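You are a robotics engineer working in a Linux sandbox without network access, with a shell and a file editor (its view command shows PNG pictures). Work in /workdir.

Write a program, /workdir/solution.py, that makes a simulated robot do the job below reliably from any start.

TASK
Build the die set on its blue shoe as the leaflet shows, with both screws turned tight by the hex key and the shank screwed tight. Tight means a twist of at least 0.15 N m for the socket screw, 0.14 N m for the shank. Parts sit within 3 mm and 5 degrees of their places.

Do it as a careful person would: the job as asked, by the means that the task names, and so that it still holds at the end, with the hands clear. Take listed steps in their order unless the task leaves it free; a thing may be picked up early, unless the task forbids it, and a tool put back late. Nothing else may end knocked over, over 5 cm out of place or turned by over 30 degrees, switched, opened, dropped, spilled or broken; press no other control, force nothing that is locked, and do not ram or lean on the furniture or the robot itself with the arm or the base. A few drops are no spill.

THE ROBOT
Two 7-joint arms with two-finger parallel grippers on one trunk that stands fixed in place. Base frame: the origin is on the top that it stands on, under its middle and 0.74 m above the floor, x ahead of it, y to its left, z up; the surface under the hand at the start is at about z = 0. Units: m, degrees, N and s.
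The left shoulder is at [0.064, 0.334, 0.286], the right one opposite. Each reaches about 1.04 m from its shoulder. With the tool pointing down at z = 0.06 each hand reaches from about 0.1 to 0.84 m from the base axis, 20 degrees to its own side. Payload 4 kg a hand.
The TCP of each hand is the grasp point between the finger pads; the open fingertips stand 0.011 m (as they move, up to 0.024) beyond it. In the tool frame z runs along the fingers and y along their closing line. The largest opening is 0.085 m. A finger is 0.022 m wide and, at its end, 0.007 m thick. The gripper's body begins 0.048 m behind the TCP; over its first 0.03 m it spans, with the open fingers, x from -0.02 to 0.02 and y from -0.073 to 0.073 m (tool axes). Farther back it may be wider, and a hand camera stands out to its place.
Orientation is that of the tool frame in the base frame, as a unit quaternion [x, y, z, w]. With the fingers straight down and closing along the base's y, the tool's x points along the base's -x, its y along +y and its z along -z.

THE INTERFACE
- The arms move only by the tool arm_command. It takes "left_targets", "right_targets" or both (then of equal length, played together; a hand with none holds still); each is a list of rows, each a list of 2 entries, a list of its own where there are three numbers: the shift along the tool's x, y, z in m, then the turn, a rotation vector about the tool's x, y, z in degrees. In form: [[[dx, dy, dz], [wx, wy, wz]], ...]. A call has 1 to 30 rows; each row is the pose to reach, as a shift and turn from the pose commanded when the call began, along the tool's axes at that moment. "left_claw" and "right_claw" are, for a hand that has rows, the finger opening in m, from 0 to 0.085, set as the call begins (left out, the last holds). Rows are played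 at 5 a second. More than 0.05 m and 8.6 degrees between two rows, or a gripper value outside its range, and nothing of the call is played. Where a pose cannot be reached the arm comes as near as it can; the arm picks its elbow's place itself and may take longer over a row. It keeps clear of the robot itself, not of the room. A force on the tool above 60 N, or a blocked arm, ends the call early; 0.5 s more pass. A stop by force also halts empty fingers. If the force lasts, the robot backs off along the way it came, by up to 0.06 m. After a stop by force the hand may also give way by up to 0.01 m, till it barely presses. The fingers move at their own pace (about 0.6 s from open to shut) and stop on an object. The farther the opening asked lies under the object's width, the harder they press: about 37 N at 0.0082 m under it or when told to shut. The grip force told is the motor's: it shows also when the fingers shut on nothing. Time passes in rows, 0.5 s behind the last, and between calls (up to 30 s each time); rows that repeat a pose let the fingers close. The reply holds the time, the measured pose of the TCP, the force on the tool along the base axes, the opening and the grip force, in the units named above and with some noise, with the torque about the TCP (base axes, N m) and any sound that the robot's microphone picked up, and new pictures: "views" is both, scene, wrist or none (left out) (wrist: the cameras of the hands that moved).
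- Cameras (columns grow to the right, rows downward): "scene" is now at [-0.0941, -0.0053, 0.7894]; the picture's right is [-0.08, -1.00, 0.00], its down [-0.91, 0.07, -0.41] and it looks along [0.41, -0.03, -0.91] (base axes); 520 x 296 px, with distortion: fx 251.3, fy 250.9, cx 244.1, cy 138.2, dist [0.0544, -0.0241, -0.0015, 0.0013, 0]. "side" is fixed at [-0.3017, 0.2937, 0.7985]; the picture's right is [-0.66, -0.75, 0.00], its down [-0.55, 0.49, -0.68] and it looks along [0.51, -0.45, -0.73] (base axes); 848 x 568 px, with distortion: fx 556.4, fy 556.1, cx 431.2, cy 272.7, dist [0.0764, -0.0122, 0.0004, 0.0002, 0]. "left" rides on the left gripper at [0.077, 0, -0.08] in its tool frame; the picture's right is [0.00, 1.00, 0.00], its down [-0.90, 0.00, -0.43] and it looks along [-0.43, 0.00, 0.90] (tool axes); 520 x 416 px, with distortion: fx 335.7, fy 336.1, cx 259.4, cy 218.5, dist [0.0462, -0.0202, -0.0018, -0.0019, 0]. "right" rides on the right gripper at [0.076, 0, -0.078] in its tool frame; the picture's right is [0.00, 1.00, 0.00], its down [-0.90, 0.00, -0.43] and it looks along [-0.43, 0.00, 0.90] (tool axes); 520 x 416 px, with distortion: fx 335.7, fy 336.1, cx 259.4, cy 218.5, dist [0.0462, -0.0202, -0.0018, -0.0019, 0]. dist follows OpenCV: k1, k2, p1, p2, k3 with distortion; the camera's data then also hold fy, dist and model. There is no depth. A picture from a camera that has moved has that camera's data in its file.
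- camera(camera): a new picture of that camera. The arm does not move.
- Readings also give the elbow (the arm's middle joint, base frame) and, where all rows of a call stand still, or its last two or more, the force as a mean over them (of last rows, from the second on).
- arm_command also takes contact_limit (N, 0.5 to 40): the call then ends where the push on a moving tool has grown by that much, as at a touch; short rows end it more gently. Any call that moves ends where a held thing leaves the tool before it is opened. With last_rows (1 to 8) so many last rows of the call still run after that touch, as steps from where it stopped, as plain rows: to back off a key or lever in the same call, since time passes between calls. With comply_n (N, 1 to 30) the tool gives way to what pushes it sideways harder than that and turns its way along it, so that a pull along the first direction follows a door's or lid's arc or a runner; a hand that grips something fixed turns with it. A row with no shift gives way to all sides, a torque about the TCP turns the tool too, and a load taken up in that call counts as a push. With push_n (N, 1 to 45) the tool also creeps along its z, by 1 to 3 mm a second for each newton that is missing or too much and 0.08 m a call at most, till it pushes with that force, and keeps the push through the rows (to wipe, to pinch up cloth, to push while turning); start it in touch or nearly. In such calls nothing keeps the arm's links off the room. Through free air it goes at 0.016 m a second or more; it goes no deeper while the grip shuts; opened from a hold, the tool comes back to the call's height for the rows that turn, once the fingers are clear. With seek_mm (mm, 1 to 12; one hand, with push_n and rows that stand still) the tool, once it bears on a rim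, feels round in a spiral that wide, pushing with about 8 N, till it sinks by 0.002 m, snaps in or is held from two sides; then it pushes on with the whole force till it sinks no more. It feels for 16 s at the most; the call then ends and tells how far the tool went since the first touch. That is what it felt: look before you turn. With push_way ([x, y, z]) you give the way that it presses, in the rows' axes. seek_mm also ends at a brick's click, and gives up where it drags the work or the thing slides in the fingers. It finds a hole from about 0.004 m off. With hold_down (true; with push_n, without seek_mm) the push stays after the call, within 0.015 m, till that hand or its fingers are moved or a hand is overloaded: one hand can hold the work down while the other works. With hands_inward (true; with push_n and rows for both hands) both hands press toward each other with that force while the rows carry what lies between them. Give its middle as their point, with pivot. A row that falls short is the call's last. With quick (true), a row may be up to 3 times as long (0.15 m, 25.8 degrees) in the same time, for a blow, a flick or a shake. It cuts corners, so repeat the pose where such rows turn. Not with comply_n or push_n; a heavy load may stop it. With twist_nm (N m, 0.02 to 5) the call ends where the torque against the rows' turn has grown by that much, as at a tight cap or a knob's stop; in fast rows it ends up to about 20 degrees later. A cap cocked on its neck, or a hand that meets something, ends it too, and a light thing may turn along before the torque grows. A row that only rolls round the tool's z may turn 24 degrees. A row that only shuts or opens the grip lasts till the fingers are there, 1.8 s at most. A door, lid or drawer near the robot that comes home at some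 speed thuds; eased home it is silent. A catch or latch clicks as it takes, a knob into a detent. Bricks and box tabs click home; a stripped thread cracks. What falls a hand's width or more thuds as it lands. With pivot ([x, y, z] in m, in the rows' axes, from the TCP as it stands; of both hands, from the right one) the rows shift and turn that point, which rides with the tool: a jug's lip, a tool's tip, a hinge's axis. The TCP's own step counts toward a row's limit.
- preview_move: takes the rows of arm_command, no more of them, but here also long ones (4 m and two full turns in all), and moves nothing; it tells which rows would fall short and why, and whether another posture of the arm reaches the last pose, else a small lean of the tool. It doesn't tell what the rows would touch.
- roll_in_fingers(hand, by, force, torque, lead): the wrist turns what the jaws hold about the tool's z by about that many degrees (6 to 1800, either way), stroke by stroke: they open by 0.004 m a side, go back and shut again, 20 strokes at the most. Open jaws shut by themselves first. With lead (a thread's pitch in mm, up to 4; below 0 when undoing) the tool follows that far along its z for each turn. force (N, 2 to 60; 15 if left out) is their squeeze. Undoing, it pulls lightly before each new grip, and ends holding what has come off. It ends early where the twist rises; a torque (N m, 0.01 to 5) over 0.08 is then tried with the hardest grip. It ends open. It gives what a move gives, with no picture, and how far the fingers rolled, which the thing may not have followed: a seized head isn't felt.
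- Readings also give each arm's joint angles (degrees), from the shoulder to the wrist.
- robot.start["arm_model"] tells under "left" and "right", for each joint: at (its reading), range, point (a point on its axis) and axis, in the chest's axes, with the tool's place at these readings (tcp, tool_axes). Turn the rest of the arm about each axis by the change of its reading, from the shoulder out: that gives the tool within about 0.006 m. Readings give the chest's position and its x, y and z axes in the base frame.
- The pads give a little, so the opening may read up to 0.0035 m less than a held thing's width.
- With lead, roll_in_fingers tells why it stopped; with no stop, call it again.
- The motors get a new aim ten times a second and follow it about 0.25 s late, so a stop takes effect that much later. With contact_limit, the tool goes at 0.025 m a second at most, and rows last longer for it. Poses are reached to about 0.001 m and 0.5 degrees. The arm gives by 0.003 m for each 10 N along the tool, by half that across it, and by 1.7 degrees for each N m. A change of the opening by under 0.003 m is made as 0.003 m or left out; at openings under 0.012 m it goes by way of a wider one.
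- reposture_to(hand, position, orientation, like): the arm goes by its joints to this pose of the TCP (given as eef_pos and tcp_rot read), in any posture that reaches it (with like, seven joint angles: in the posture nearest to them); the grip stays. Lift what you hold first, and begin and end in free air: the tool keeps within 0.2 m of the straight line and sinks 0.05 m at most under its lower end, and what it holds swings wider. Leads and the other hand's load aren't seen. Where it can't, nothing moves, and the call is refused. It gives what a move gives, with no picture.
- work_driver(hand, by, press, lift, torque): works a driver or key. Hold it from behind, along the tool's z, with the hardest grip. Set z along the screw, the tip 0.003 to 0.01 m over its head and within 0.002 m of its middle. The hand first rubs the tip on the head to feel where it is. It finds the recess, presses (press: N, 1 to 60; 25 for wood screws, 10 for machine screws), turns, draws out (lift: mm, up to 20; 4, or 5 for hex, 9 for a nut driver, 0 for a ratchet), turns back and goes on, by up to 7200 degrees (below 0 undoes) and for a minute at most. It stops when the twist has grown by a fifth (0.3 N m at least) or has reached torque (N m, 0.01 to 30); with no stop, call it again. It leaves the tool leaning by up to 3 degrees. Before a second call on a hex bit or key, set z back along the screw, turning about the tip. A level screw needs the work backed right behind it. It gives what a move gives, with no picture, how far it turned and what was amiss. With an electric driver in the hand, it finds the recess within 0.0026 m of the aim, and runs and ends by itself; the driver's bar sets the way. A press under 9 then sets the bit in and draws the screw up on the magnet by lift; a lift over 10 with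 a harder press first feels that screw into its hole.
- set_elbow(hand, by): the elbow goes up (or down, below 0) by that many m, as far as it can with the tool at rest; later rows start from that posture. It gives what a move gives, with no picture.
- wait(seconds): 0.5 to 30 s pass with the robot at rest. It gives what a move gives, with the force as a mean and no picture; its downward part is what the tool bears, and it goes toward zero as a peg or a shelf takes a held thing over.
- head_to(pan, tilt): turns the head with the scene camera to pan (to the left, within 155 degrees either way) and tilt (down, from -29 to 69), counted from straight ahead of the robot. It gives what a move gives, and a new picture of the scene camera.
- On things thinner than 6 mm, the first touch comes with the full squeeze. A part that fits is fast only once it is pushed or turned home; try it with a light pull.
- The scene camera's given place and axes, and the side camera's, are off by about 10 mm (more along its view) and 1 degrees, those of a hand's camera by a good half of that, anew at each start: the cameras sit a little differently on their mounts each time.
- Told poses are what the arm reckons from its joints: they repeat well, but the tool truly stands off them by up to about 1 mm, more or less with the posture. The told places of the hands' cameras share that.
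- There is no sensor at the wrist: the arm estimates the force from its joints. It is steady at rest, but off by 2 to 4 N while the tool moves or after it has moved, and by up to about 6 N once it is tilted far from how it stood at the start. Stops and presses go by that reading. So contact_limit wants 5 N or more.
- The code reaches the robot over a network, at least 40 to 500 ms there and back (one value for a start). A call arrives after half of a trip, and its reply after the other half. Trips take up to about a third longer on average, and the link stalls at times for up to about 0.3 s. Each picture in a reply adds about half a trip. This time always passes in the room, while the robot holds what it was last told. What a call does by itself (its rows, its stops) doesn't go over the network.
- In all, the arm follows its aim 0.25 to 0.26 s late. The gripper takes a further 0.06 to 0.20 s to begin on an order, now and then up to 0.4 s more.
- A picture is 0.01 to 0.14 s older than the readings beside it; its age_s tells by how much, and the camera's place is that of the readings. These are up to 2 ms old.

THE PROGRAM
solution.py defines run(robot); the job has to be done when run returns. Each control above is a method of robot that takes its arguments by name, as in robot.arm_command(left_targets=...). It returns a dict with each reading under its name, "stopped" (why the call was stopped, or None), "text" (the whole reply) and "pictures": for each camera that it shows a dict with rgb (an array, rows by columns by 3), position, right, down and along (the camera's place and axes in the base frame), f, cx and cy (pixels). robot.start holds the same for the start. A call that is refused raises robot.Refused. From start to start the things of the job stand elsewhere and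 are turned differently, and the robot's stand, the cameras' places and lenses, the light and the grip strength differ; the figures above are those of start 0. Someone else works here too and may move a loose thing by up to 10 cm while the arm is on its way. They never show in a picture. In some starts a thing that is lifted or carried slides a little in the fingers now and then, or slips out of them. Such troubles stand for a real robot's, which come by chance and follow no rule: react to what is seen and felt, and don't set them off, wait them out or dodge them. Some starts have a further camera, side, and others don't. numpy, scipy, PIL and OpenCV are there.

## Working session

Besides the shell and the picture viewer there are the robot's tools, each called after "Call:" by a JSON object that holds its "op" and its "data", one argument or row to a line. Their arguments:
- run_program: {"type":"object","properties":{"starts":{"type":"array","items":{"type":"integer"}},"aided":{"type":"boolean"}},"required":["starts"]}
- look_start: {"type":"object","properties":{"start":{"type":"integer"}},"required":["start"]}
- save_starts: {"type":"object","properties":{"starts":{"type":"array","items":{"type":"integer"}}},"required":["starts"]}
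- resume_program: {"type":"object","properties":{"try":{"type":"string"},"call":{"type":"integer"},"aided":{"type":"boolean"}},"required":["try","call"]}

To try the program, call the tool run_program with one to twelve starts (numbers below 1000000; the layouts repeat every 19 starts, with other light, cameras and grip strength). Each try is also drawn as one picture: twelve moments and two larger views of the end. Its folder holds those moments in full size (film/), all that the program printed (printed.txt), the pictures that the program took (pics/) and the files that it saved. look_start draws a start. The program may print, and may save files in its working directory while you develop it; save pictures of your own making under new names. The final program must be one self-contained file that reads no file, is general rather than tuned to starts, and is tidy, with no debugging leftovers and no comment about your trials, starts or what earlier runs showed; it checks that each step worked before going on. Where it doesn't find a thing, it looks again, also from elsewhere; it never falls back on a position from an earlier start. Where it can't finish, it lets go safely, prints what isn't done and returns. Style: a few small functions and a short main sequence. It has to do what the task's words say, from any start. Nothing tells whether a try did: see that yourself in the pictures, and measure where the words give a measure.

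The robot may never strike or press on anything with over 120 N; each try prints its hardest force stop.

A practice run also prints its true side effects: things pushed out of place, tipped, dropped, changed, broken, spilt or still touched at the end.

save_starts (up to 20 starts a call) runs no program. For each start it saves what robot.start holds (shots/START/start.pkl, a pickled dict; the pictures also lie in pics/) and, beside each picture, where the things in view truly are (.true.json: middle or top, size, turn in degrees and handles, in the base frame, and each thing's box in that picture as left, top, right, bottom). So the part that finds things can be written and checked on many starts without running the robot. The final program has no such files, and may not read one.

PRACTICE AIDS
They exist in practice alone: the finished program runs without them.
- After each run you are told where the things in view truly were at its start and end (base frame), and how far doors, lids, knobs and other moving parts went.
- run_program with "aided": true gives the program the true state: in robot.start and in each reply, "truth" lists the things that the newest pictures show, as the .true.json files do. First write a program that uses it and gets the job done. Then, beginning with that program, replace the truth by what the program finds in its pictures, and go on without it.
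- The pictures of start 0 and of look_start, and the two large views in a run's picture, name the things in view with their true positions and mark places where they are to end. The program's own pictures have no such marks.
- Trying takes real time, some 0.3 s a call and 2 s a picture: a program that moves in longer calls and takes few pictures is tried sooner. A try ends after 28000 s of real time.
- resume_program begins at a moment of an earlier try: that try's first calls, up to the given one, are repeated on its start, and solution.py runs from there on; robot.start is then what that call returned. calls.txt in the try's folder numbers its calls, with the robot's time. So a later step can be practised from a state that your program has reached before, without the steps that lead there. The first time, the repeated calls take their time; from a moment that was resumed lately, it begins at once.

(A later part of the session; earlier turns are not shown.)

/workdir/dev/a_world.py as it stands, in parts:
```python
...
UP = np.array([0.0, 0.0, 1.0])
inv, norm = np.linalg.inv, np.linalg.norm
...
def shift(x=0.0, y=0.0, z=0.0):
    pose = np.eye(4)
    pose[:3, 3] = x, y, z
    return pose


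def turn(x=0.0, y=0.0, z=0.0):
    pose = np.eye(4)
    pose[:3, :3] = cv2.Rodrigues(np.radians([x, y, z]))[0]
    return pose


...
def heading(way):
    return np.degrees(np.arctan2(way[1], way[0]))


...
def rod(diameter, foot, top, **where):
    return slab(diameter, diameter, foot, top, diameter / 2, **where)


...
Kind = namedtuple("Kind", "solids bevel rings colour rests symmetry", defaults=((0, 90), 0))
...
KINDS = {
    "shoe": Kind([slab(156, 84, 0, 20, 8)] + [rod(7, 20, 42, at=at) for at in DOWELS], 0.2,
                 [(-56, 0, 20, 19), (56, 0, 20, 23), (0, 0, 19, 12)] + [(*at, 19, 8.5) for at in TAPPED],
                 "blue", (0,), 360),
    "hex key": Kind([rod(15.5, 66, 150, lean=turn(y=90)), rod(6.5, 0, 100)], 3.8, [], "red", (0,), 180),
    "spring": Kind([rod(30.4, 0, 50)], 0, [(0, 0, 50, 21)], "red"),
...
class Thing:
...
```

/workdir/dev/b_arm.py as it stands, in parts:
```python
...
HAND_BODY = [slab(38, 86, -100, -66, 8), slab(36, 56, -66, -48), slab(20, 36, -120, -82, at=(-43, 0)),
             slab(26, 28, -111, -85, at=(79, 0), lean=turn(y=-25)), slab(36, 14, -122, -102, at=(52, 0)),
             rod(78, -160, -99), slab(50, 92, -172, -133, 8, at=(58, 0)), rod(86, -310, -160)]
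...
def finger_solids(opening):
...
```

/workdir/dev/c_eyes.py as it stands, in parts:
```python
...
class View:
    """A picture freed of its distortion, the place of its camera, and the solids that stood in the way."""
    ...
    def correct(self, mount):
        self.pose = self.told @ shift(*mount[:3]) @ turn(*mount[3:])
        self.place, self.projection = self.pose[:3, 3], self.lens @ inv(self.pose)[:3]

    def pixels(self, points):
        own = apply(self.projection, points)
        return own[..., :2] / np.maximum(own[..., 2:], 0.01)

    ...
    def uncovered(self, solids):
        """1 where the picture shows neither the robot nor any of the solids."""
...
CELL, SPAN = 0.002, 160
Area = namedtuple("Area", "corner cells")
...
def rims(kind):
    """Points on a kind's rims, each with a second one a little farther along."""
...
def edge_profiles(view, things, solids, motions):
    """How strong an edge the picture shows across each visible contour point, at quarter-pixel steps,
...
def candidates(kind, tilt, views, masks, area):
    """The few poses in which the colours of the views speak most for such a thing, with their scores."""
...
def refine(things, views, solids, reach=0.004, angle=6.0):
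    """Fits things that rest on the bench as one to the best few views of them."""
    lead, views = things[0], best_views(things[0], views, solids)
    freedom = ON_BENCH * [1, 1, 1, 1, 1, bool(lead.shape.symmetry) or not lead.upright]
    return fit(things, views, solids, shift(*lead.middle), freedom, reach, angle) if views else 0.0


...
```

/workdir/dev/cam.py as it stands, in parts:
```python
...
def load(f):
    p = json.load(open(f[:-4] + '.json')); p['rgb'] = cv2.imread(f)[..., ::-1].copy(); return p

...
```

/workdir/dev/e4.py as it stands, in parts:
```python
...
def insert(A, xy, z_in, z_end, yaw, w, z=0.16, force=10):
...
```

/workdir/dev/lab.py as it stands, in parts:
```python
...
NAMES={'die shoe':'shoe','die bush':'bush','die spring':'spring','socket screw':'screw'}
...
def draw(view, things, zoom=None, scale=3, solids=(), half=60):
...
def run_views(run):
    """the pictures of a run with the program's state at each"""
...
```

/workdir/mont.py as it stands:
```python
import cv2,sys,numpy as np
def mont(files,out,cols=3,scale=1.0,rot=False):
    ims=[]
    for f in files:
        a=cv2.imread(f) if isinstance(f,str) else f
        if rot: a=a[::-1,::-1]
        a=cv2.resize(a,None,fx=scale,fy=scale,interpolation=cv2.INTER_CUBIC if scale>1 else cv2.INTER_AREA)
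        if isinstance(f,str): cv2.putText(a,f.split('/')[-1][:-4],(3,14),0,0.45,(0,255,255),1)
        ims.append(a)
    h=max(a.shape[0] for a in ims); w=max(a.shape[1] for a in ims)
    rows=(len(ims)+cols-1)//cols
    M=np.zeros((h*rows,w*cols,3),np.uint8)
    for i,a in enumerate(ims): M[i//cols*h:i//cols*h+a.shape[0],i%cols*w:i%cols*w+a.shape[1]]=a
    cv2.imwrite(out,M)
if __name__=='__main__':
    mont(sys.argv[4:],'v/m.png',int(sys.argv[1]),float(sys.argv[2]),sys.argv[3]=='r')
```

```bash
cd /workdir && awk '{n=substr($1,2)+0} n>=350 && n<=410' runs/017_start40/log.txt | cut -c1-220; echo; awk '{n=substr($1,2)+0} n>=520 && n<=640' runs/017_start40/log.txt | grep -E "twist|shows" | cut -c1-170 | tail -22
```

```text
[351 699s]   arm_comm l push_n=6 z=153.3 F=[-2.1  1.3  6.1] w=18.4 load [22.  14.7 60.3] tilt 0.3 
[352 707s]   arm_comm l push_n=6 twist_n=0.45 z=147.7 F=[-2.9 -1.1  7.4] w=18.4 load [21.1 13.6 54.7] tilt 0.1 
[358 719s]   grip err [0.5 1.3 2.2] tilt 1 yaw 0.4 
[358 719s]   shows line_up shoe edge 0.35 tint 0.64 moved [0. 0.] 0.0 err [-0.2 -0.3 -0. ] tilt 0 yaw -0.0
[360 724s]   arm_comm l push_n=6 z=148.8 F=[-0.9  1.9  0.3] w=18.4 load [20.4 13.5 55.8] tilt 0.5 
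[361 731s]   arm_comm l push_n=6 twist_n=0.45 z=145.7 F=[-3.9  4.4  6.5] w=17.9 load [22.1 12.4 52.7] tilt 0.6 
[367 743s]   grip err [0.1 1.6 1. ] tilt 1 yaw 0.3 
[367 743s]   shows line_up shoe edge 0.34 tint 0.64 moved [1.5 1.8] -5.1 err [-0.4 -0.8 -0. ] tilt 0 yaw -0.1
[369 748s]   arm_comm l push_n=6 z=150.8 F=[-1.6  0.6  5. ] w=17.9 load [20.9 15.2 57.8] tilt 0.3 
[370 754s]   arm_comm l push_n=6 twist_n=0.45 z=146.0 F=[-0.9 -1.2 -0.9] w=17.9 load [22.1 14.2 53. ] tilt 0.2 stopped in row 25 (left hand): the torque grew by the amount asked; the commanded pose is now the measured on
[374 762s]   grip err [0.  1.3 0.9] tilt 1 yaw -0.5 
[374 762s]   shows line_up shoe edge 0.34 tint 0.64 moved [-0.4 -0.3] 0.2 err [-0.7 -0.4 -0. ] tilt 0 yaw 0.1
[376 767s]   arm_comm l push_n=6 z=150.6 F=[-1.1  0.6  6.5] w=17.9 load [21.3 14.8 57.6] tilt 0.3 
[377 770s]   arm_comm l push_n=6 twist_n=0.45 z=145.2 F=[-1.4 -1.3  0.2] w=17.9 load [20.1 13.8 52.2] tilt 0.3 stopped in row 12 (left hand): the torque grew by the amount asked; the commanded pose is now the measured on
[381 776s]   grip err [-0.2  1.3 -0.2] tilt 1 yaw -1.5 
[381 776s]   NOT SHOWN line_up shoe edge 0.09 tint 0.60 moved [-2.5 -2.1] -3.3 err [-4.6 -0.8 -0. ] tilt 0 yaw 12.8
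[384 780s]   grip err [-1.   1.5 -0.3] tilt 1 yaw -1.1 
[384 780s]   shows line_up shoe edge 0.10 tint 0.50 moved [-2.7  1.1] 2.0 err [-1.4 -0.8 -0. ] tilt 0 yaw 18.1
[388 787s]   arm_comm l push_n=6 z=152.2 F=[-2.4 -0.1  1.8] w=17.7 load [-20.5 -13.8  59.2] tilt 0.1 
[389 794s]   arm_comm l push_n=6 twist_n=0.45 z=140.7 F=[-3.2 -0.1  5.9] w=17.3 load [-21.3 -15.4  47.7] tilt 0.7 
[395 806s]   grip err [-2.5  1.8 -1.3] tilt 4 yaw -0.5 CORRECTED [ 0.2 -0.  -3.1] [-0.4  0.7 -0. ] -> err [-2.4  2.   1.8] tilt 4 yaw -0.5
[395 806s]   NOT SHOWN line_up shoe edge 0.07 tint 0.68 moved [-0.2  2.3] -6.3 err [ 0.9 -0.7 -0. ] tilt 0 yaw 11.7
[398 809s]   grip err [-2.1  2.5  2.1] tilt 3 yaw -0.2 
[398 809s]   shows line_up shoe edge 0.10 tint 0.50 moved [-0.6 -0.3] 0.3 err [-1.6 -0.2 -0. ] tilt 0 yaw 18.4
[402 816s]   arm_comm l push_n=6 z=156.1 F=[-2.4  0.6  6.5] w=16.8 load [-20.5 -13.5  66.2] tilt 0.1 
[403 824s]   arm_comm l push_n=6 twist_n=0.45 z=140.7 F=[-5.3  0.5  3.9] w=16.8 load [-21.5 -15.3  50.8] tilt 0.5 
[409 836s]   grip err [-2.7  1.8  2. ] tilt 3 yaw 0.1 
[409 836s]   NOT SHOWN line_up shoe edge 0.08 tint 0.60 moved [-0.2 -1.4] -3.6 err [-3.  0. -0.] tilt 0 yaw 14.8

[532 1031s]   shows line_up shoe edge 0.27 tint 0.79 moved [ 1.2 -0.1] -8.2 err [-0.9 -0.3 -0. ] tilt 0 yaw 2.3
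[535 1043s]   arm_comm r push_n=6 twist_n=0.45 z=162.2 F=[-1.3  0.2  5.6] w=16.3 load [-21.6 -13.3  61.8] tilt 0.2 
[541 1055s]   shows line_up shoe edge 0.36 tint 0.81 moved [-0.2  0.4] -2.7 err [-0.5 -0.2 -0. ] tilt 0 yaw -0.5
[544 1067s]   arm_comm r push_n=6 twist_n=0.45 z=157.7 F=[-0.1 -0.3  4.7] w=16.3 load [-20.6 -14.2  57.3] tilt 0.2 
[550 1078s]   shows line_up shoe edge 0.36 tint 0.80 moved [-0.1 -0.3] 0.2 err [-0.8 -0.1 -0. ] tilt 0 yaw -0.2
[553 1091s]   arm_comm r push_n=6 twist_n=0.45 z=156.5 F=[-0.1 -1.6  6. ] w=16.3 load [-20.7 -13.6  56.1] tilt 0.3 
[559 1102s]   shows line_up shoe edge 0.36 tint 0.81 moved [0.1 0.4] 0.0 err [-0.4 -0.3 -0. ] tilt 0 yaw -0.2
[562 1115s]   arm_comm r push_n=6 twist_n=0.45 z=155.9 F=[-0.2 -0.6  3.3] w=16.3 load [-20.6 -14.2  55.5] tilt 0.2 
[568 1126s]   shows line_up shoe edge 0.36 tint 0.80 moved [ 0.3 -0.1] 0.0 err [-0.6 -0.5 -0. ] tilt 0 yaw -0.2
[571 1138s]   arm_comm r push_n=6 twist_n=0.45 z=154.9 F=[-0.3  1.1  4.9] w=16.3 load [-20.9 -14.4  54.5] tilt 0.2 
[577 1150s]   shows line_up shoe edge 0.36 tint 0.81 moved [-0.1  0.1] -0.1 err [-0.5 -0.5 -0. ] tilt 0 yaw -0.3
[580 1163s]   arm_comm r push_n=6 twist_n=0.45 z=154.0 F=[-0.8  0.2  3.8] w=16.3 load [-21.5 -12.8  53.6] tilt 0.5 
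[586 1174s]   shows line_up shoe edge 0.35 tint 0.80 moved [-0.2 -0.1] 0.0 err [-0.5 -0.2 -0. ] tilt 0 yaw -0.3
[589 1187s]   arm_comm r push_n=6 twist_n=0.45 z=153.1 F=[-0.1  0.3  6.1] w=16.3 load [-20.7 -13.5  52.7] tilt 0.3 
[595 1199s]   shows line_up shoe edge 0.36 tint 0.81 moved [ 0.7 -0.3] 0.0 err [-1.  -0.8 -0. ] tilt 0 yaw -0.3
[598 1211s]   arm_comm r push_n=6 twist_n=0.45 z=152.3 F=[-0.2 -0.8  6.3] w=16.3 load [-21.2 -13.   51.9] tilt 0.3 
[604 1223s]   shows line_up shoe edge 0.36 tint 0.81 moved [-0.5  0.4] 0.0 err [-0.4 -0.4 -0. ] tilt 0 yaw -0.3
[607 1236s]   arm_comm r push_n=6 twist_n=0.45 z=151.6 F=[-0.4 -1.7  4.9] w=16.3 load [-20.1 -14.1  51.2] tilt 0.4 
[613 1247s]   shows line_up shoe edge 0.36 tint 0.81 moved [-0.  0.] -0.1 err [-0.4 -0.4 -0. ] tilt 0 yaw -0.4
[616 1258s]   arm_comm r push_n=6 twist_n=0.45 z=151.0 F=[ 0.1 -0.3 -1.1] w=16.3 load [-21.6 -12.6  50.6] tilt 0.1 stopped in row 20 (right hand): the torque grew by the 
[620 1265s]   shows line_up shoe edge 0.36 tint 0.79 moved [-0.4 -2.7] -5.6 err [-0.7 -0.1 -0. ] tilt 0 yaw 0.0
[623 1276s]   arm_comm r push_n=6 twist_n=0.45 z=151.3 F=[-0.4 -1.8 -0.8] w=16.3 load [-18.6 -12.1  50.9] tilt 0.6 stopped in row 22 (right hand): the torque grew by the 
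```

```bash
cd /workdir && awk '{n=substr($1,2)+0} n>=326 && n<=415' runs/017_start39/log.txt | cut -c1-330 | head -20; sed -n '318,336p' runs/017_start39/calls.txt | tr '\n' ';'; echo; awk '{n=substr($1,2)+0} n>=612 && n<=630' runs/017_start43/log.txt | cut -c1-250; python3 - <<'E'
import pickle,numpy as np
np.set_printoptions(precision=3,suppress=True,linewidth=200)
f=open('/workdir/runs/017_start39/views.pkl','rb')
while True:
    try: n,cam,caller,st=pickle.load(f)
    except EOFError: break
    if cam=='right' or n in(276,): a=st['arms'][1]; print(n,cam,a['pose'][:3,3],a['elbow'],a['home'][:3,3])
E
```

```text
[326 526s] stock: missing ['hex key'] 14 views 5s shoe [229.6  53.6]; spring [161.2 257.1]; spring [484.  229.9]; top plate [359.3 215.9]; thick pillar [ 67.6 -66.2]; thin pillar [ 96.  -37.8]; shank [ 209.6 -167.9] L; punch [325.5  32. ]
[330 538s] TROUBLE the right arm did not get there (out of reach)
[380 580s] stock: missing ['hex key'] 14 views 5s shoe [229.8  53.6]; spring [161.1 256.8]; spring [484.2 229.9]; top plate [359.  215.9]; thick pillar [ 68.2 -66.5]; thin pillar [ 96.6 -38.3]; shank [ 209.9 -168.4] L; punch [325.2  31.8]
[413 621s] TROUBLE the right arm did not get there (out of reach)
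318 519.2 s preview_move;319 521.2 s arm_command;320 521.3 s camera;321 521.4 s preview_move;322 523.4 s arm_command;323 523.5 s camera;324 523.6 s preview_move;325 525.8 s arm_command;326 525.9 s camera;327 532.1 s arm_command;328 533.0 s preview_move;329 537.2 s arm_command;330 538.0 s arm_command;331 538.8 s arm_command;332 539.8 s arm_command;333 540.6 s arm_command;334 541.3 s arm_command;335 542.2 s preview_move;336 544.6 s arm_command;
[614 1244s]   shows take shank edge 0.30 tint 0.94 moved [-0.6 -0. ] -0.1 err [ 1.  -0.4  0.8] tilt 106
[616 1248s]   arm_comm l contact=9 z=27.7 F=[-1.3  0.6  2.3] w=31.3  
[617 1250s]   arm_comm l left_cl=0.0 z=27.9 F=[-1.8  1.4  3.4] w=20.0  
[623 1262s]   grip err [0.3 1.5 1.6] tilt 0 
[624 1266s]   arm_comm l contact=7 z=47.1 F=[-0.7  3.6  1.1] w=20.0 load [-176.3   92.8    1.5] tilt 0.5 stopped in row 16 (left hand): the force on the tool changed by as much as was asked; the commanded pose now lies on the row's line, as far along
[626 1269s] TROUBLE the left arm has no clear way
57 right [ 0.464 -0.098  0.26 ] [ 0.128 -0.283  0.698] [ 0.417 -0.2    0.32 ]
60 right [ 0.338 -0.169  0.27 ] [ 0.089 -0.314  0.705] [ 0.417 -0.2    0.32 ]
63 right [ 0.219 -0.053  0.27 ] [ 0.083 -0.308  0.705] [ 0.417 -0.2    0.32 ]
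66 right [0.294 0.073 0.26 ] [ 0.11  -0.263  0.698] [ 0.417 -0.2    0.32 ]
69 right [0.101 0.135 0.259] [ 0.092 -0.248  0.697] [ 0.417 -0.2    0.32 ]
72 right [0.24  0.061 0.171] [ 0.146 -0.17   0.666] [ 0.417 -0.2    0.32 ]
75 right [0.24 0.06 0.17] [ 0.159 -0.179  0.666] [ 0.417 -0.2    0.32 ]
79 right [0.239 0.061 0.17 ] [ 0.188 -0.192  0.662] [ 0.417 -0.2    0.32 ]
276 left [ 0.417 -0.201  0.321] [ 0.127 -0.299  0.7  ] [ 0.417 -0.2    0.32 ]
314 right [ 0.463 -0.097  0.261] [ 0.13  -0.288  0.699] [ 0.417 -0.2    0.32 ]
317 right [ 0.338 -0.17   0.27 ] [ 0.088 -0.317  0.705] [ 0.417 -0.2    0.32 ]
320 right [ 0.221 -0.053  0.27 ] [ 0.086 -0.307  0.705] [ 0.417 -0.2    0.32 ]
323 right [0.293 0.074 0.26 ] [ 0.118 -0.268  0.698] [ 0.417 -0.2    0.32 ]
326 right [0.1   0.133 0.26 ] [ 0.097 -0.25   0.697] [ 0.417 -0.2    0.32 ]
337 right [ 0.464 -0.098  0.26 ] [ 0.13  -0.288  0.699] [ 0.417 -0.2    0.32 ]
340 right [ 0.338 -0.17   0.27 ] [ 0.089 -0.316  0.705] [ 0.417 -0.2    0.32 ]
343 right [ 0.22  -0.053  0.27 ] [ 0.085 -0.309  0.705] [ 0.417 -0.2    0.32 ]
346 right [0.293 0.074 0.259] [ 0.119 -0.267  0.698] [ 0.417 -0.2    0.32 ]
349 right [0.101 0.135 0.259] [ 0.096 -0.248  0.697] [ 0.417 -0.2    0.32 ]
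420 right [ 0.462 -0.096  0.26 ] [ 0.13  -0.288  0.699] [ 0.417 -0.2    0.32 ]
423 right [ 0.338 -0.17   0.27 ] [ 0.089 -0.317  0.705] [ 0.417 -0.2    0.32 ]
426 right [ 0.22  -0.053  0.27 ] [ 0.088 -0.306  0.705] [ 0.417 -0.2    0.32 ]
429 right [0.293 0.073 0.261] [ 0.118 -0.268  0.698] [ 0.417 -0.2    0.32 ]
432 right [0.101 0.134 0.26 ] [ 0.098 -0.25   0.697] [ 0.417 -0.2    0.32 ]
503 right [ 0.463 -0.097  0.26 ] [ 0.133 -0.289  0.698] [ 0.417 -0.2    0.32 ]
506 right [ 0.337 -0.17   0.27 ] [ 0.09  -0.317  0.705] [ 0.417 -0.2    0.32 ]
509 right [ 0.22  -0.053  0.269] [ 0.087 -0.308  0.705] [ 0.417 -0.2    0.32 ]
512 right [0.293 0.074 0.261] [ 0.12  -0.269  0.698] [ 0.417 -0.2    0.32 ]
515 right [0.1   0.133 0.26 ] [ 0.099 -0.251  0.697] [ 0.417 -0.2    0.32 ]
```

```bash
cd /workdir && cat runs/017_start*/log.txt | grep -E "  shows|NOT SHOWN" | python3 -c "
import sys,re,collections
import numpy as np
D=collections.defaultdict(list)
for l in sys.stdin:
    m=re.search(r'(shows|NOT SHOWN) (\w+) (.*?) edge ([\d.-]+) tint ([\d.]+) moved \[(.*?)\] ([\d.-]+) err \[(.*?)\] tilt (\d+)( yaw ([\d.-]+))?',l)
    if not m: continue
    e=np.array(m[8].split(),float); bad=np.linalg.norm(e[:2])>2.2 or abs(float(m[11] or 0))>3
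    D[m[2],m[3],bad].append((float(m[4]),float(m[5])))
for k in sorted(D):
    a=np.array(D[k]); print(k,len(a),'edge',np.percentile(a[:,0],[0,10,50,100]).round(2),'tint',np.percentile(a[:,1],[0,50,100]).round(2))
"; grep -h "contact=30\|seek" runs/017_start*/log.txt | cut -c1-150 | grep -v "w=1[3-6]\.[0-9] load \[ *[-0-9.]* *[-0-9.]* *[-0-9.]*\] tilt [0-9.]* $" | awk '{print $5,$6,$0}' | cut -c1-160 | sort | head -50
```

```text
('line_up', 'shoe', False) 339 edge [0.24 0.3  0.35 0.49] tint [0.41 0.81 0.94]
('line_up', 'shoe', np.True_) 10 edge [0.07 0.08 0.1  0.12] tint [0.5  0.59 0.72]
('reach_over', 'shoe', False) 12 edge [0.27 0.27 0.31 0.36] tint [0.61 0.73 0.88]
('sits', 'die block', False) 12 edge [0.3  0.33 0.36 0.44] tint [0.98 0.99 1.  ]
('sits', 'punch', False) 2 edge [0.27 0.28 0.31 0.34] tint [0.98 0.98 0.98]
('sits', 'screw', False) 18 edge [0.21 0.25 0.28 0.37] tint [0.04 0.1  0.56]
('sits', 'screw', np.True_) 1 edge [0.2 0.2 0.2 0.2] tint [0.12 0.12 0.12]
('sits', 'shank', False) 4 edge [0.24 0.25 0.28 0.29] tint [0.84 0.88 0.93]
('sits', 'spring', False) 4 edge [0.26 0.28 0.33 0.35] tint [0.96 0.98 0.98]
('sits', 'stripper plate', False) 10 edge [0.35 0.37 0.42 0.47] tint [0.47 0.7  0.88]
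('sits', 'thick pillar', False) 2 edge [0.3  0.3  0.3  0.31] tint [0.6  0.72 0.83]
('sits', 'thin pillar', False) 2 edge [0.3  0.31 0.34 0.37] tint [0.54 0.73 0.91]
('sits', 'top plate', False) 2 edge [0.3  0.31 0.34 0.37] tint [0.68 0.68 0.69]
('take', 'bush', False) 12 edge [0.24 0.25 0.32 0.38] tint [0.46 0.58 0.85]
('take', 'bush', np.True_) 4 edge [0.09 0.09 0.11 0.11] tint [0.39 0.61 0.97]
('take', 'die block', False) 12 edge [0.3  0.33 0.39 0.47] tint [0.68 0.76 0.84]
('take', 'hex key', False) 11 edge [0.25 0.27 0.3  0.38] tint [0.93 0.94 0.95]
('take', 'hex key', np.True_) 2 edge [0.05 0.08 0.19 0.33] tint [0.   0.45 0.9 ]
('take', 'punch', False) 2 edge [0.2  0.2  0.22 0.24] tint [0.48 0.52 0.57]
('take', 'screw', False) 36 edge [0.21 0.26 0.34 0.44] tint [0.06 0.52 0.91]
('take', 'screw', np.True_) 1 edge [0.21 0.21 0.21 0.21] tint [0.4 0.4 0.4]
('take', 'shank', False) 5 edge [0.29 0.29 0.32 0.36] tint [0.5  0.62 0.94]
('take', 'spring', False) 4 edge [0.36 0.36 0.37 0.38] tint [0.97 0.98 0.99]
('take', 'spring', np.True_) 1 edge [0.04 0.04 0.04 0.04] tint [0. 0. 0.]
('take', 'stripper plate', False) 11 edge [0.3  0.33 0.38 0.52] tint [0.24 0.63 0.91]
('take', 'thick pillar', False) 2 edge [0.21 0.22 0.26 0.31] tint [0.57 0.59 0.61]
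('take', 'thin pillar', False) 2 edge [0.25 0.26 0.3  0.36] tint [0.51 0.54 0.58]
('take', 'top plate', False) 2 edge [0.36 0.36 0.38 0.39] tint [0.56 0.57 0.58]
('take_stock', 'punch', np.True_) 1 edge [0.18 0.18 0.18 0.18] tint [0. 0. 0.]
contact=30 z=101.8 [483 1040s]   arm_comm r contact=30 z=101.8 F=[ 1.8  0.1 18.5] w=18.9 load [265.6 103.6   6.4] tilt 0.1 
contact=30 z=102.0 [475 1028s]   arm_comm r contact=30 z=102.0 F=[-0.4  1.  20.9] w=18.9 load [265.6 103.5   6.6] tilt 0.2 
contact=30 z=102.2 [467 1017s]   arm_comm r contact=30 z=102.2 F=[ 0.7  1.9 20.4] w=18.9 load [265.3 104.3   6.8] tilt 0.2 
contact=30 z=109.9 [784 1525s]   arm_comm r contact=30 z=109.9 F=[-0.7 -0.8  1.2] w=14.0 load [205.4 198.1  13.7] tilt 0.7 stopped in row 5 (right hand): the fo
contact=30 z=110.1 [769 1503s]   arm_comm r contact=30 z=110.1 F=[ 0.5 -0.5  0.3] w=14.0 load [206.6 198.4  13.9] tilt 0.6 stopped in row 6 (right hand): the fo
contact=30 z=110.1 [777 1515s]   arm_comm r contact=30 z=110.1 F=[ 0.6 -0.7  1.4] w=14.0 load [206.9 198.9  13.9] tilt 0.4 stopped in row 6 (right hand): the fo
contact=30 z=110.2 [761 1491s]   arm_comm r contact=30 z=110.2 F=[-0.2 -0.7  0.7] w=14.0 load [205.7 198.3  14. ] tilt 0.8 stopped in row 6 (right hand): the fo
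contact=30 z=110.4 [750 1476s]   arm_comm r contact=30 z=110.4 F=[1.  0.4 2.7] w=14.0 load [206.8 199.4  14.2] tilt 0.5 stopped in row 6 (right hand): the force
contact=30 z=110.6 [743 1465s]   arm_comm r contact=30 z=110.6 F=[ 0.7 -0.8  2.3] w=14.0 load [206.2 198.   14.4] tilt 0.6 stopped in row 6 (right hand): the fo
contact=30 z=110.7 [735 1454s]   arm_comm r contact=30 z=110.7 F=[ 1.5 -1.1  1. ] w=14.0 load [206.2 198.4  14.5] tilt 0.8 stopped in row 6 (right hand): the fo
contact=30 z=111.0 [710 1417s]   arm_comm r contact=30 z=111.0 F=[ 0.5 -0.2  1.3] w=14.0 load [206.2 197.3  14.8] tilt 0.9 stopped in row 6 (right hand): the fo
contact=30 z=111.0 [717 1428s]   arm_comm r contact=30 z=111.0 F=[ 0.9 -1.5  0.1] w=14.0 load [206.3 198.1  14.8] tilt 0.6 stopped in row 6 (right hand): the fo
contact=30 z=111.0 [728 1443s]   arm_comm r contact=30 z=111.0 F=[ 0.7 -0.8  1.6] w=14.0 load [207.1 198.9  14.8] tilt 0.3 stopped in row 6 (right hand): the fo
contact=30 z=111.3 [702 1406s]   arm_comm r contact=30 z=111.3 F=[ 0.  -0.4  2.1] w=14.0 load [206.2 198.6  15.1] tilt 0.8 stopped in row 6 (right hand): the fo
contact=30 z=111.5 [695 1395s]   arm_comm r contact=30 z=111.5 F=[-0.3  0.1  1.2] w=14.0 load [206.8 199.2  15.3] tilt 0.4 stopped in row 6 (right hand): the fo
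contact=30 z=112.3 [684 1380s]   arm_comm r contact=30 z=112.3 F=[ 0.5 -0.4 -0.1] w=14.0 load [206.9 198.5  16.1] tilt 0.2 stopped in row 7 (right hand): the fo
contact=30 z=113.2 [677 1369s]   arm_comm r contact=30 z=113.2 F=[0.1 0.2 0.4] w=14.0 load [206.4 198.4  17. ] tilt 0.5 stopped in row 7 (right hand): the force
contact=30 z=113.3 [663 1349s]   arm_comm r contact=30 z=113.3 F=[ 0.7 -1.1  1.4] w=14.0 load [206.3 198.2  17.1] tilt 0.6 stopped in row 7 (right hand): the fo
contact=30 z=113.5 [651 1333s]   arm_comm r contact=30 z=113.5 F=[ 0.  -0.3 -0.3] w=14.0 load [206.1 200.6  17.3] tilt 0.7 stopped in row 7 (right hand): the fo
contact=30 z=113.5 [670 1359s]   arm_comm r contact=30 z=113.5 F=[ 0.  -0.9  1.8] w=14.0 load [206.8 198.4  17.3] tilt 0.5 stopped in row 7 (right hand): the fo
contact=30 z=113.9 [644 1323s]   arm_comm r contact=30 z=113.9 F=[-0.7 -0.5  1.5] w=14.0 load [207.1 200.1  17.7] tilt 0.3 stopped in row 7 (right hand): the fo
contact=30 z=118.4 [637 1312s]   arm_comm r contact=30 z=118.4 F=[0.3 0.  0.2] w=14.0 load [203.6 205.8  18. ] tilt 0.5 stopped in row 10 (right hand): the forc
contact=30 z=49.1 [102 146s]   arm_comm r contact=30 z=49.1 F=[-5.6 -5.4 23.3] w=48.0 load [-0.6  0.4 25.8] tilt 0.4 
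contact=30 z=60.1 [200 249s]   arm_comm l contact=30 z=60.1 F=[-3.2  2.3 17.8] w=19.6 load [ 0.9  0.5 28.9] tilt 0.2 
contact=30 z=60.2 [125 208s]   arm_comm r contact=30 z=60.2 F=[-4.4 -2.  16.5] w=19.6 load [-0.  -0.4 29. ] tilt 0.1 
contact=30 z=60.6 [127 215s]   arm_comm l contact=30 z=60.6 F=[-3.5  1.5 13.9] w=20.0 load [ 1.3  0.7 28.7] tilt 0.4 
contact=30 z=61.2 [130 201s]   arm_comm l contact=30 z=61.2 F=[-2.8  4.  16.3] w=19.6 load [ 0.5  0.  29.7] tilt 0.4 
contact=30 z=61.5 [135 197s]   arm_comm r contact=30 z=61.5 F=[-2.6 -0.9 16. ] w=19.6 load [-0.7  0.3 29.5] tilt 0.5 
contact=30 z=62.4 [132 225s]   arm_comm r contact=30 z=62.4 F=[ 0.2 -2.  16.6] w=20.0 load [-0.7  0.3 30.5] tilt 0.1 
contact=30 z=63.2 [121 177s]   arm_comm r contact=30 z=63.2 F=[-0.6 -3.8 15. ] w=19.5 load [-0.7  0.6 31.6] tilt 0.3 
contact=30 z=63.4 [128 185s]   arm_comm l contact=30 z=63.4 F=[ 0.2  2.8 18. ] w=19.5 load [ 0.7 -0.  31.9] tilt 0.4 
contact=30 z=63.5 [117 177s]   arm_comm l contact=30 z=63.5 F=[-2.5  2.  17.3] w=19.5 load [-0.4  0.9 31.3] tilt 0.2 
contact=30 z=64.6 [124 215s]   arm_comm r contact=30 z=64.6 F=[-3.  -1.6 19.1] w=20.0 load [-0.7  0.5 32.7] tilt 0.2 
contact=30 z=64.7 [126 187s]   arm_comm l contact=30 z=64.7 F=[-2.8  3.2 19.7] w=19.5 load [ 0.1  0.3 32.7] tilt 0.4 
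contact=30 z=74.6 [213 357s]   arm_comm l contact=30 z=74.6 F=[ 1.9 -0.6  1.6] w=0.0 load [-22.  -14.4  22.1] tilt 0.1 stopped in row 6 (left hand): the held th
contact=30 z=93.6 [823 1347s]   arm_comm l contact=30 z=93.6 F=[-0.9  1.9 19.4] w=14.8 load [270.   85.5   7.9] tilt 0.2 stops so far: 1
contact=30 z=93.7 [815 1338s]   arm_comm l contact=30 z=93.7 F=[ 0.2  2.1 19. ] w=15.2 load [270.1  85.8   8. ] tilt 0.4 stops so far: 1
contact=30 z=93.8 [807 1328s]   arm_comm l contact=30 z=93.8 F=[-2.1  0.1 20.2] w=15.2 load [270.   86.2   8.1] tilt 0.4 stops so far: 1
contact=30 z=94.0 [787 1304s]   arm_comm l contact=30 z=94.0 F=[-0.5  2.7 22.1] w=15.2 load [270.3  86.1   8.3] tilt 0.2 stops so far: 1
contact=30 z=94.0 [799 1318s]   arm_comm l contact=30 z=94.0 F=[ 0.2 -0.2 13. ] w=15.2 load [270.1  85.8   8.3] tilt 0.4 stops so far: 1
contact=30 z=94.2 [779 1294s]   arm_comm l contact=30 z=94.2 F=[-1.8  2.4 13.5] w=15.2 load [269.9  85.1   8.5] tilt 0.3 stops so far: 1
contact=30 z=94.3 [771 1284s]   arm_comm l contact=30 z=94.3 F=[-1.3  3.5 12.5] w=15.2 load [269.8  84.8   8.6] tilt 0.3 stops so far: 1
contact=30 z=94.4 [599 1157s]   arm_comm r contact=30 z=94.4 F=[1.  1.4 1.7] w=14.7 load [274.   85.2   8.3] tilt 0.6 stopped in row 6 (right hand): the force o
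contact=30 z=94.4 [835 1362s]   arm_comm l contact=30 z=94.4 F=[-1.6  1.5 13.9] w=15.2 load [269.   85.3   8.7] tilt 0.3 stops so far: 1
contact=30 z=94.6 [763 1274s]   arm_comm l contact=30 z=94.6 F=[-1.1  1.8 14.2] w=15.2 load [269.6  84.7   8.9] tilt 0.4 stops so far: 1
contact=30 z=94.7 [751 1260s]   arm_comm l contact=30 z=94.7 F=[-1.3  1.5 13.9] w=15.2 load [269.7  84.9   9. ] tilt 0.9 stops so far: 1
contact=30 z=95.0 [726 1228s]   arm_comm l contact=30 z=95.0 F=[-3.   2.7 14.6] w=15.2 load [269.5  84.4   9.3] tilt 0.2 stops so far: 1
contact=30 z=95.0 [742 1248s]   arm_comm l contact=30 z=95.0 F=[-1.   3.2 15.2] w=15.2 load [269.5  84.6   9.3] tilt 0.1 stops so far: 1
contact=30 z=95.2 [734 1238s]   arm_comm l contact=30 z=95.2 F=[-0.9  3.7 14.9] w=15.2 load [269.3  84.6   9.5] tilt 0.1 stops so far: 1
contact=30 z=95.3 [591 1142s]   arm_comm r contact=30 z=95.3 F=[ 1.  -1.5  1.4] w=15.2 load [274.9  84.7   9.2] tilt 1.3 stopped in row 4 (right hand): the forc
```

```bash
cd /workdir && cat > t39.py <<'E'
import sys; sys.path.insert(0,'dev')
from lab import *
ims=[]
def crop(v,p,w,h,s):
    im=cv2.getRectSubPix(v.rgb[...,::-1].copy(),(w,h),tuple(map(float,p))); return cv2.resize(im,None,fx=s,fy=s,interpolation=cv2.INTER_CUBIC)
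for run,ns in (('017_start37',(250,259)),('017_start33',(336,343)),('017_start36',(408,)),('017_start40',(268,))):
    for v in run_views(run):
        if v.n in ns:
            ims.append(crop(v,(250,300) if v.caller=='hover' else v.pixels([t for t in v.bench.loose if t.kind=='hex key'][0].middle+UP*0.045) if any(t.kind=='hex key' for t in v.bench.loose) else (255,270),110,230,3))
cv2.imwrite('v/a.png',np.hstack(ims))
E
python3 t39.py; ls runs/015_start2/pics runs/016_start2/pics | head -30
```

```text
runs/015_start2/pics:
236_left.json
236_left.png
245_left.json
245_left.png
251_right.json
251_right.png
254_right.json
254_right.png
287_right.json
287_right.png
290_right.json
290_right.png
293_right.json
293_right.png
296_right.json
296_right.png
298_right.json
298_right.png

runs/016_start2/pics:
236_left.json
236_left.png
244_left.json
244_left.png
246_left.json
246_left.png
251_right.json
251_right.png
259_right.json
```

View /workdir/v/a.png

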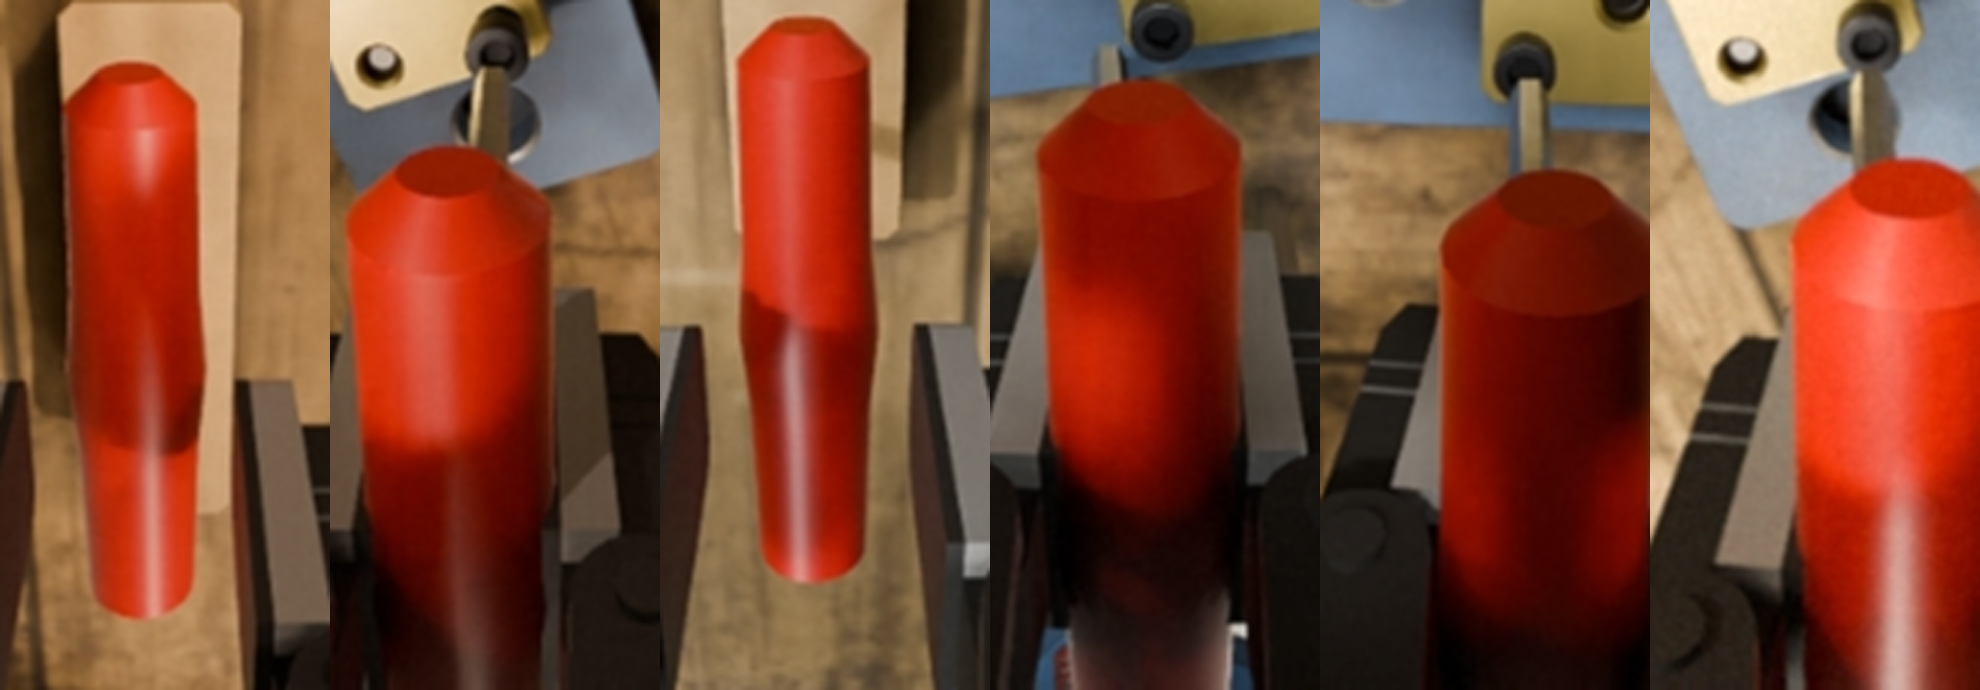

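```bash
cd /workdir && cat > t40.py <<'E'
import sys; sys.path.insert(0,'dev')
from lab import *
# cache all views in which something is held
out=[]
for s in (32,33,34,35,36,37,38,39,40,42,43):
    for v in run_views(f'017_start{s}'):
        if v.cam=='scene': continue
        arm=v.bench.arms[v.cam=='right']
        if arm.load and v.caller=='hover':
            k=arm.load.kind; c=[t for t in v.truth if NAMES.get(t['name'],t['name'])==k]
            t=min(c,key=lambda t:norm(arm.load.middle-t['centre'])) if c else None
            out.append(dict(s=s,n=v.n,kind=k,rgb=v.rgb,frame=v.frame.astype(np.uint8),lens=v.lens,told=v.told,mount=arm.mount,camera=arm.camera,tool=arm.pose,grip=arm.grip,opening=arm.opening,truth=t))
pickle.dump(out,open('held17.pkl','wb')); print(len(out),Counter(o['kind'] for o in out))
E
python3 t40.py
cat >> dev/lab.py <<'E'
def held_view(o):
    """a recorded picture of a load, in the tool's frame"""
    v=View.__new__(View); v.lens,v.rgb,v.frame,v.told=o['lens'],o['rgb'],np.float32(o['frame']),o['camera']
    v.blockers=HAND_BODY+finger_solids(o['opening']); v.correct(o['mount']); return v
E
cat > t41.py <<'E'
import sys; sys.path.insert(0,'dev')
from lab import *
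from scipy.optimize import minimize
H=[o for o in pickle.load(open('held17.pkl','rb')) if o['kind']=='hex key']
first={}
for o in H:
    if o['s'] in (35,36,37,40,42,43,39) and o['s'] not in first: first[o['s']]=o
def model(p):
    KINDS['hex key']=Kind([rod(p[0],108-p[1],108+p[1],lean=turn(y=90)),rod(p[2],108-p[3],108+p[3],lean=turn(y=90)),rod(p[4],0,100)],0,[],'red',(0,),180); rims.cache_clear()
def score(p):
    model(p); tot=[]
    for o in first.values():
        st,_=edge_profiles(held_view(o),[Thing('hex key',o['grip'])],[],[np.eye(4)])
        tot.append(uniform_filter1d(st,5)[:,SPAN].mean())
    return -np.mean(tot)
p=np.array([15,36,7.5,42,6.5])
for it in range(2):
    for i in range(5):
        xs=p[i]+np.arange(-2,2.01,0.2); sc=[score(np.r_[p[:i],x,p[i+1:]]) for x in xs]; p[i]=xs[np.argmin(sc)]
    print(p,score(p))
model(p)
cv2.imwrite('v/a.png',np.hstack([draw(held_view(o),[Thing('hex key',o['grip'])],np.array([0.035,0,-0.003]),4,half=60)[:,90:400] for o in first.values()]))
E
python3 t41.py
```

```text
479 Counter({'hex key': 397, 'screw': 31, 'die block': 12, 'bush': 12, 'stripper plate': 10, 'shank': 5, 'spring': 4, 'thin pillar': 2, 'thick pillar': 2, 'top plate': 2, 'punch': 2})
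[16.2 38.   7.9 42.   6.7] -0.5361975369560844
[16.2 38.   7.9 42.   6.7] -0.5361975369560844
```

View /workdir/v/a.png

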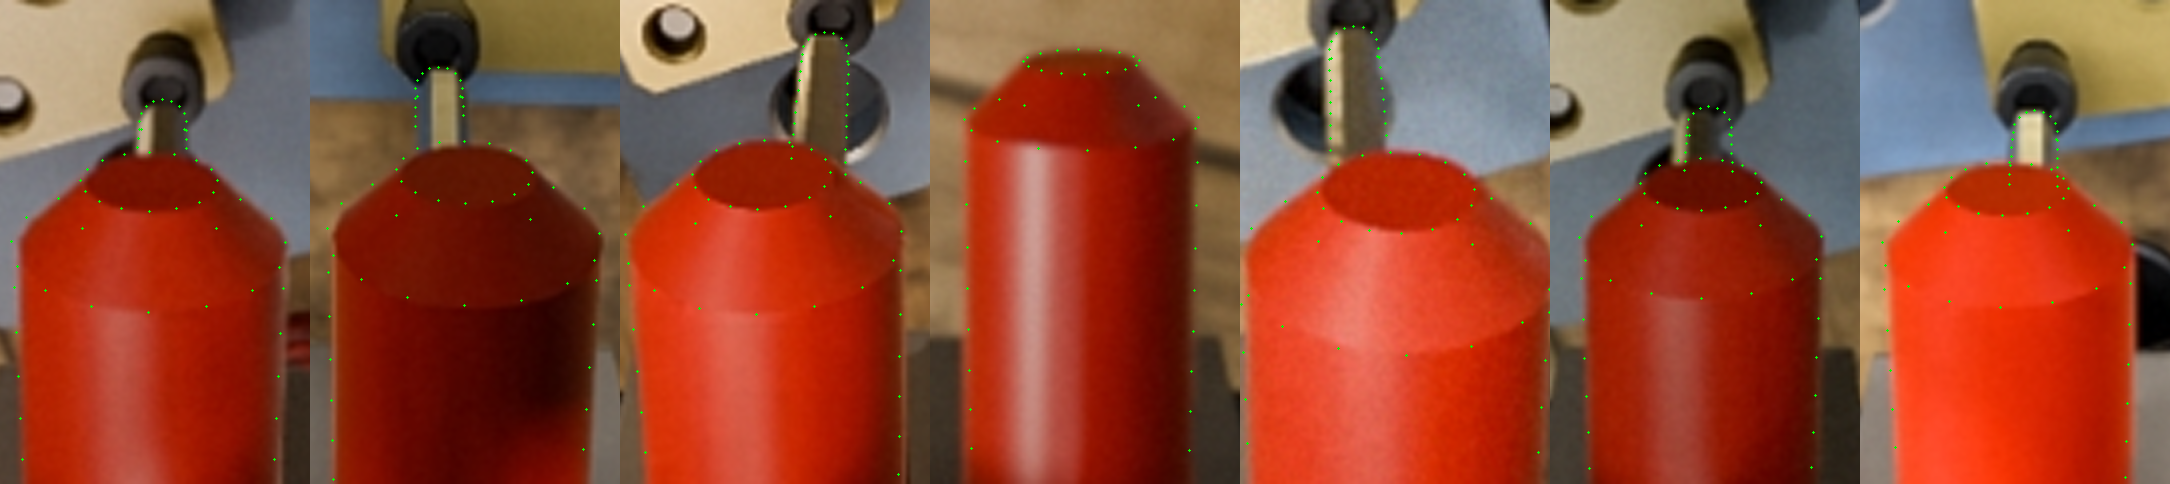

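```bash
cd /workdir && cat > t42.py <<'E'
import sys; sys.path.insert(0,'dev')
from lab import *
ims=[]
for run,a,b,kind,place in (('017_start31',10,88,'stripper plate',(0.303,0.267,0.012)),('017_start34',151,213,'bush',(0.482,0.171,0.01))):
    A=run_views(run); V=[v for v in A if a<=v.n<=b and v.caller=='<listcomp>' or a<=v.n<=b and v.caller=='sweep']
    B=[v for v in A if v.n>b][0].bench
    solids=B.solids(*[t for t in B.loose if t.kind==kind])
    area=Area(B.frame @ shift(-0.56, -0.34), (520, 295))
    masks=[v.uncovered(solids) for v in V]
    print(run,len(V),[(t['centre'],t['tilt'],t['yaw']) for v in V for t in v.truth if kind in t['name']][:1])
    for tilt in KINDS[kind].rests:
        for sc,t in candidates(kind,tilt,V,masks,area):
            e=refine([t],V,solids); print(' ',tilt,round(sc,2),round(e,2),t.middle,heading(t.pose[:,2]))
    p=np.array([t['centre'] for v in V for t in v.truth if kind in t['name']][0])
    for v in sorted(V,key=lambda v:norm(v.place-p)):
        q=v.pixels(p)
        if 0<q[0]<520 and 0<q[1]<416 and len(ims)<(5 if kind!='bush' else 10):
            c=cv2.getRectSubPix(v.rgb[...,::-1].copy(),(110,110),tuple(map(float,q))); m=cv2.getRectSubPix(np.float32(v.colours[KINDS[kind].colour]),(110,110),tuple(map(float,q)))
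            ims.append(cv2.resize(np.vstack([c,np.uint8(np.dstack([m]*3)*255)]),None,fx=1.7,fy=1.7))
cv2.imwrite('v/a.png',np.hstack(ims))
E
python3 t42.py
```

```text
017_start31 22 [([0.303, 0.267, 0.006], 0, 148.0)]
  0 0.29 0.1 [0.312 0.261 0.006] 0.0
017_start34 16 [([0.483, 0.174, 0.01], 90, -158.0)]
  0 0.6 0.12 [0.483 0.174 0.008] 0.0
  0 0.41 0.12 [ 0.575 -0.199  0.008] 0.0
  0 0.38 0.11 [ 0.573 -0.166  0.008] 0.0
  0 0.36 0.13 [ 0.577 -0.227  0.008] 0.0
  90 0.63 0.11 [0.483 0.174 0.01 ] 32.05714285714284
  90 0.63 0.11 [0.483 0.174 0.01 ] -148.45714285714288
  90 0.45 0.16 [ 0.573 -0.188  0.01 ] 1.1999999999999886
  90 0.45 0.25 [ 0.573 -0.188  0.01 ] -179.5591836734694
  90 0.44 0.2 [ 0.576 -0.229  0.01 ] 2.4979591836734594
  90 0.44 0.26 [ 0.576 -0.229  0.01 ] -177.50204081632654
  90 0.44 0.24 [ 0.572 -0.164  0.01 ] 3.59999999999999
  90 0.44 0.29 [ 0.572 -0.164  0.01 ] -176.4
```

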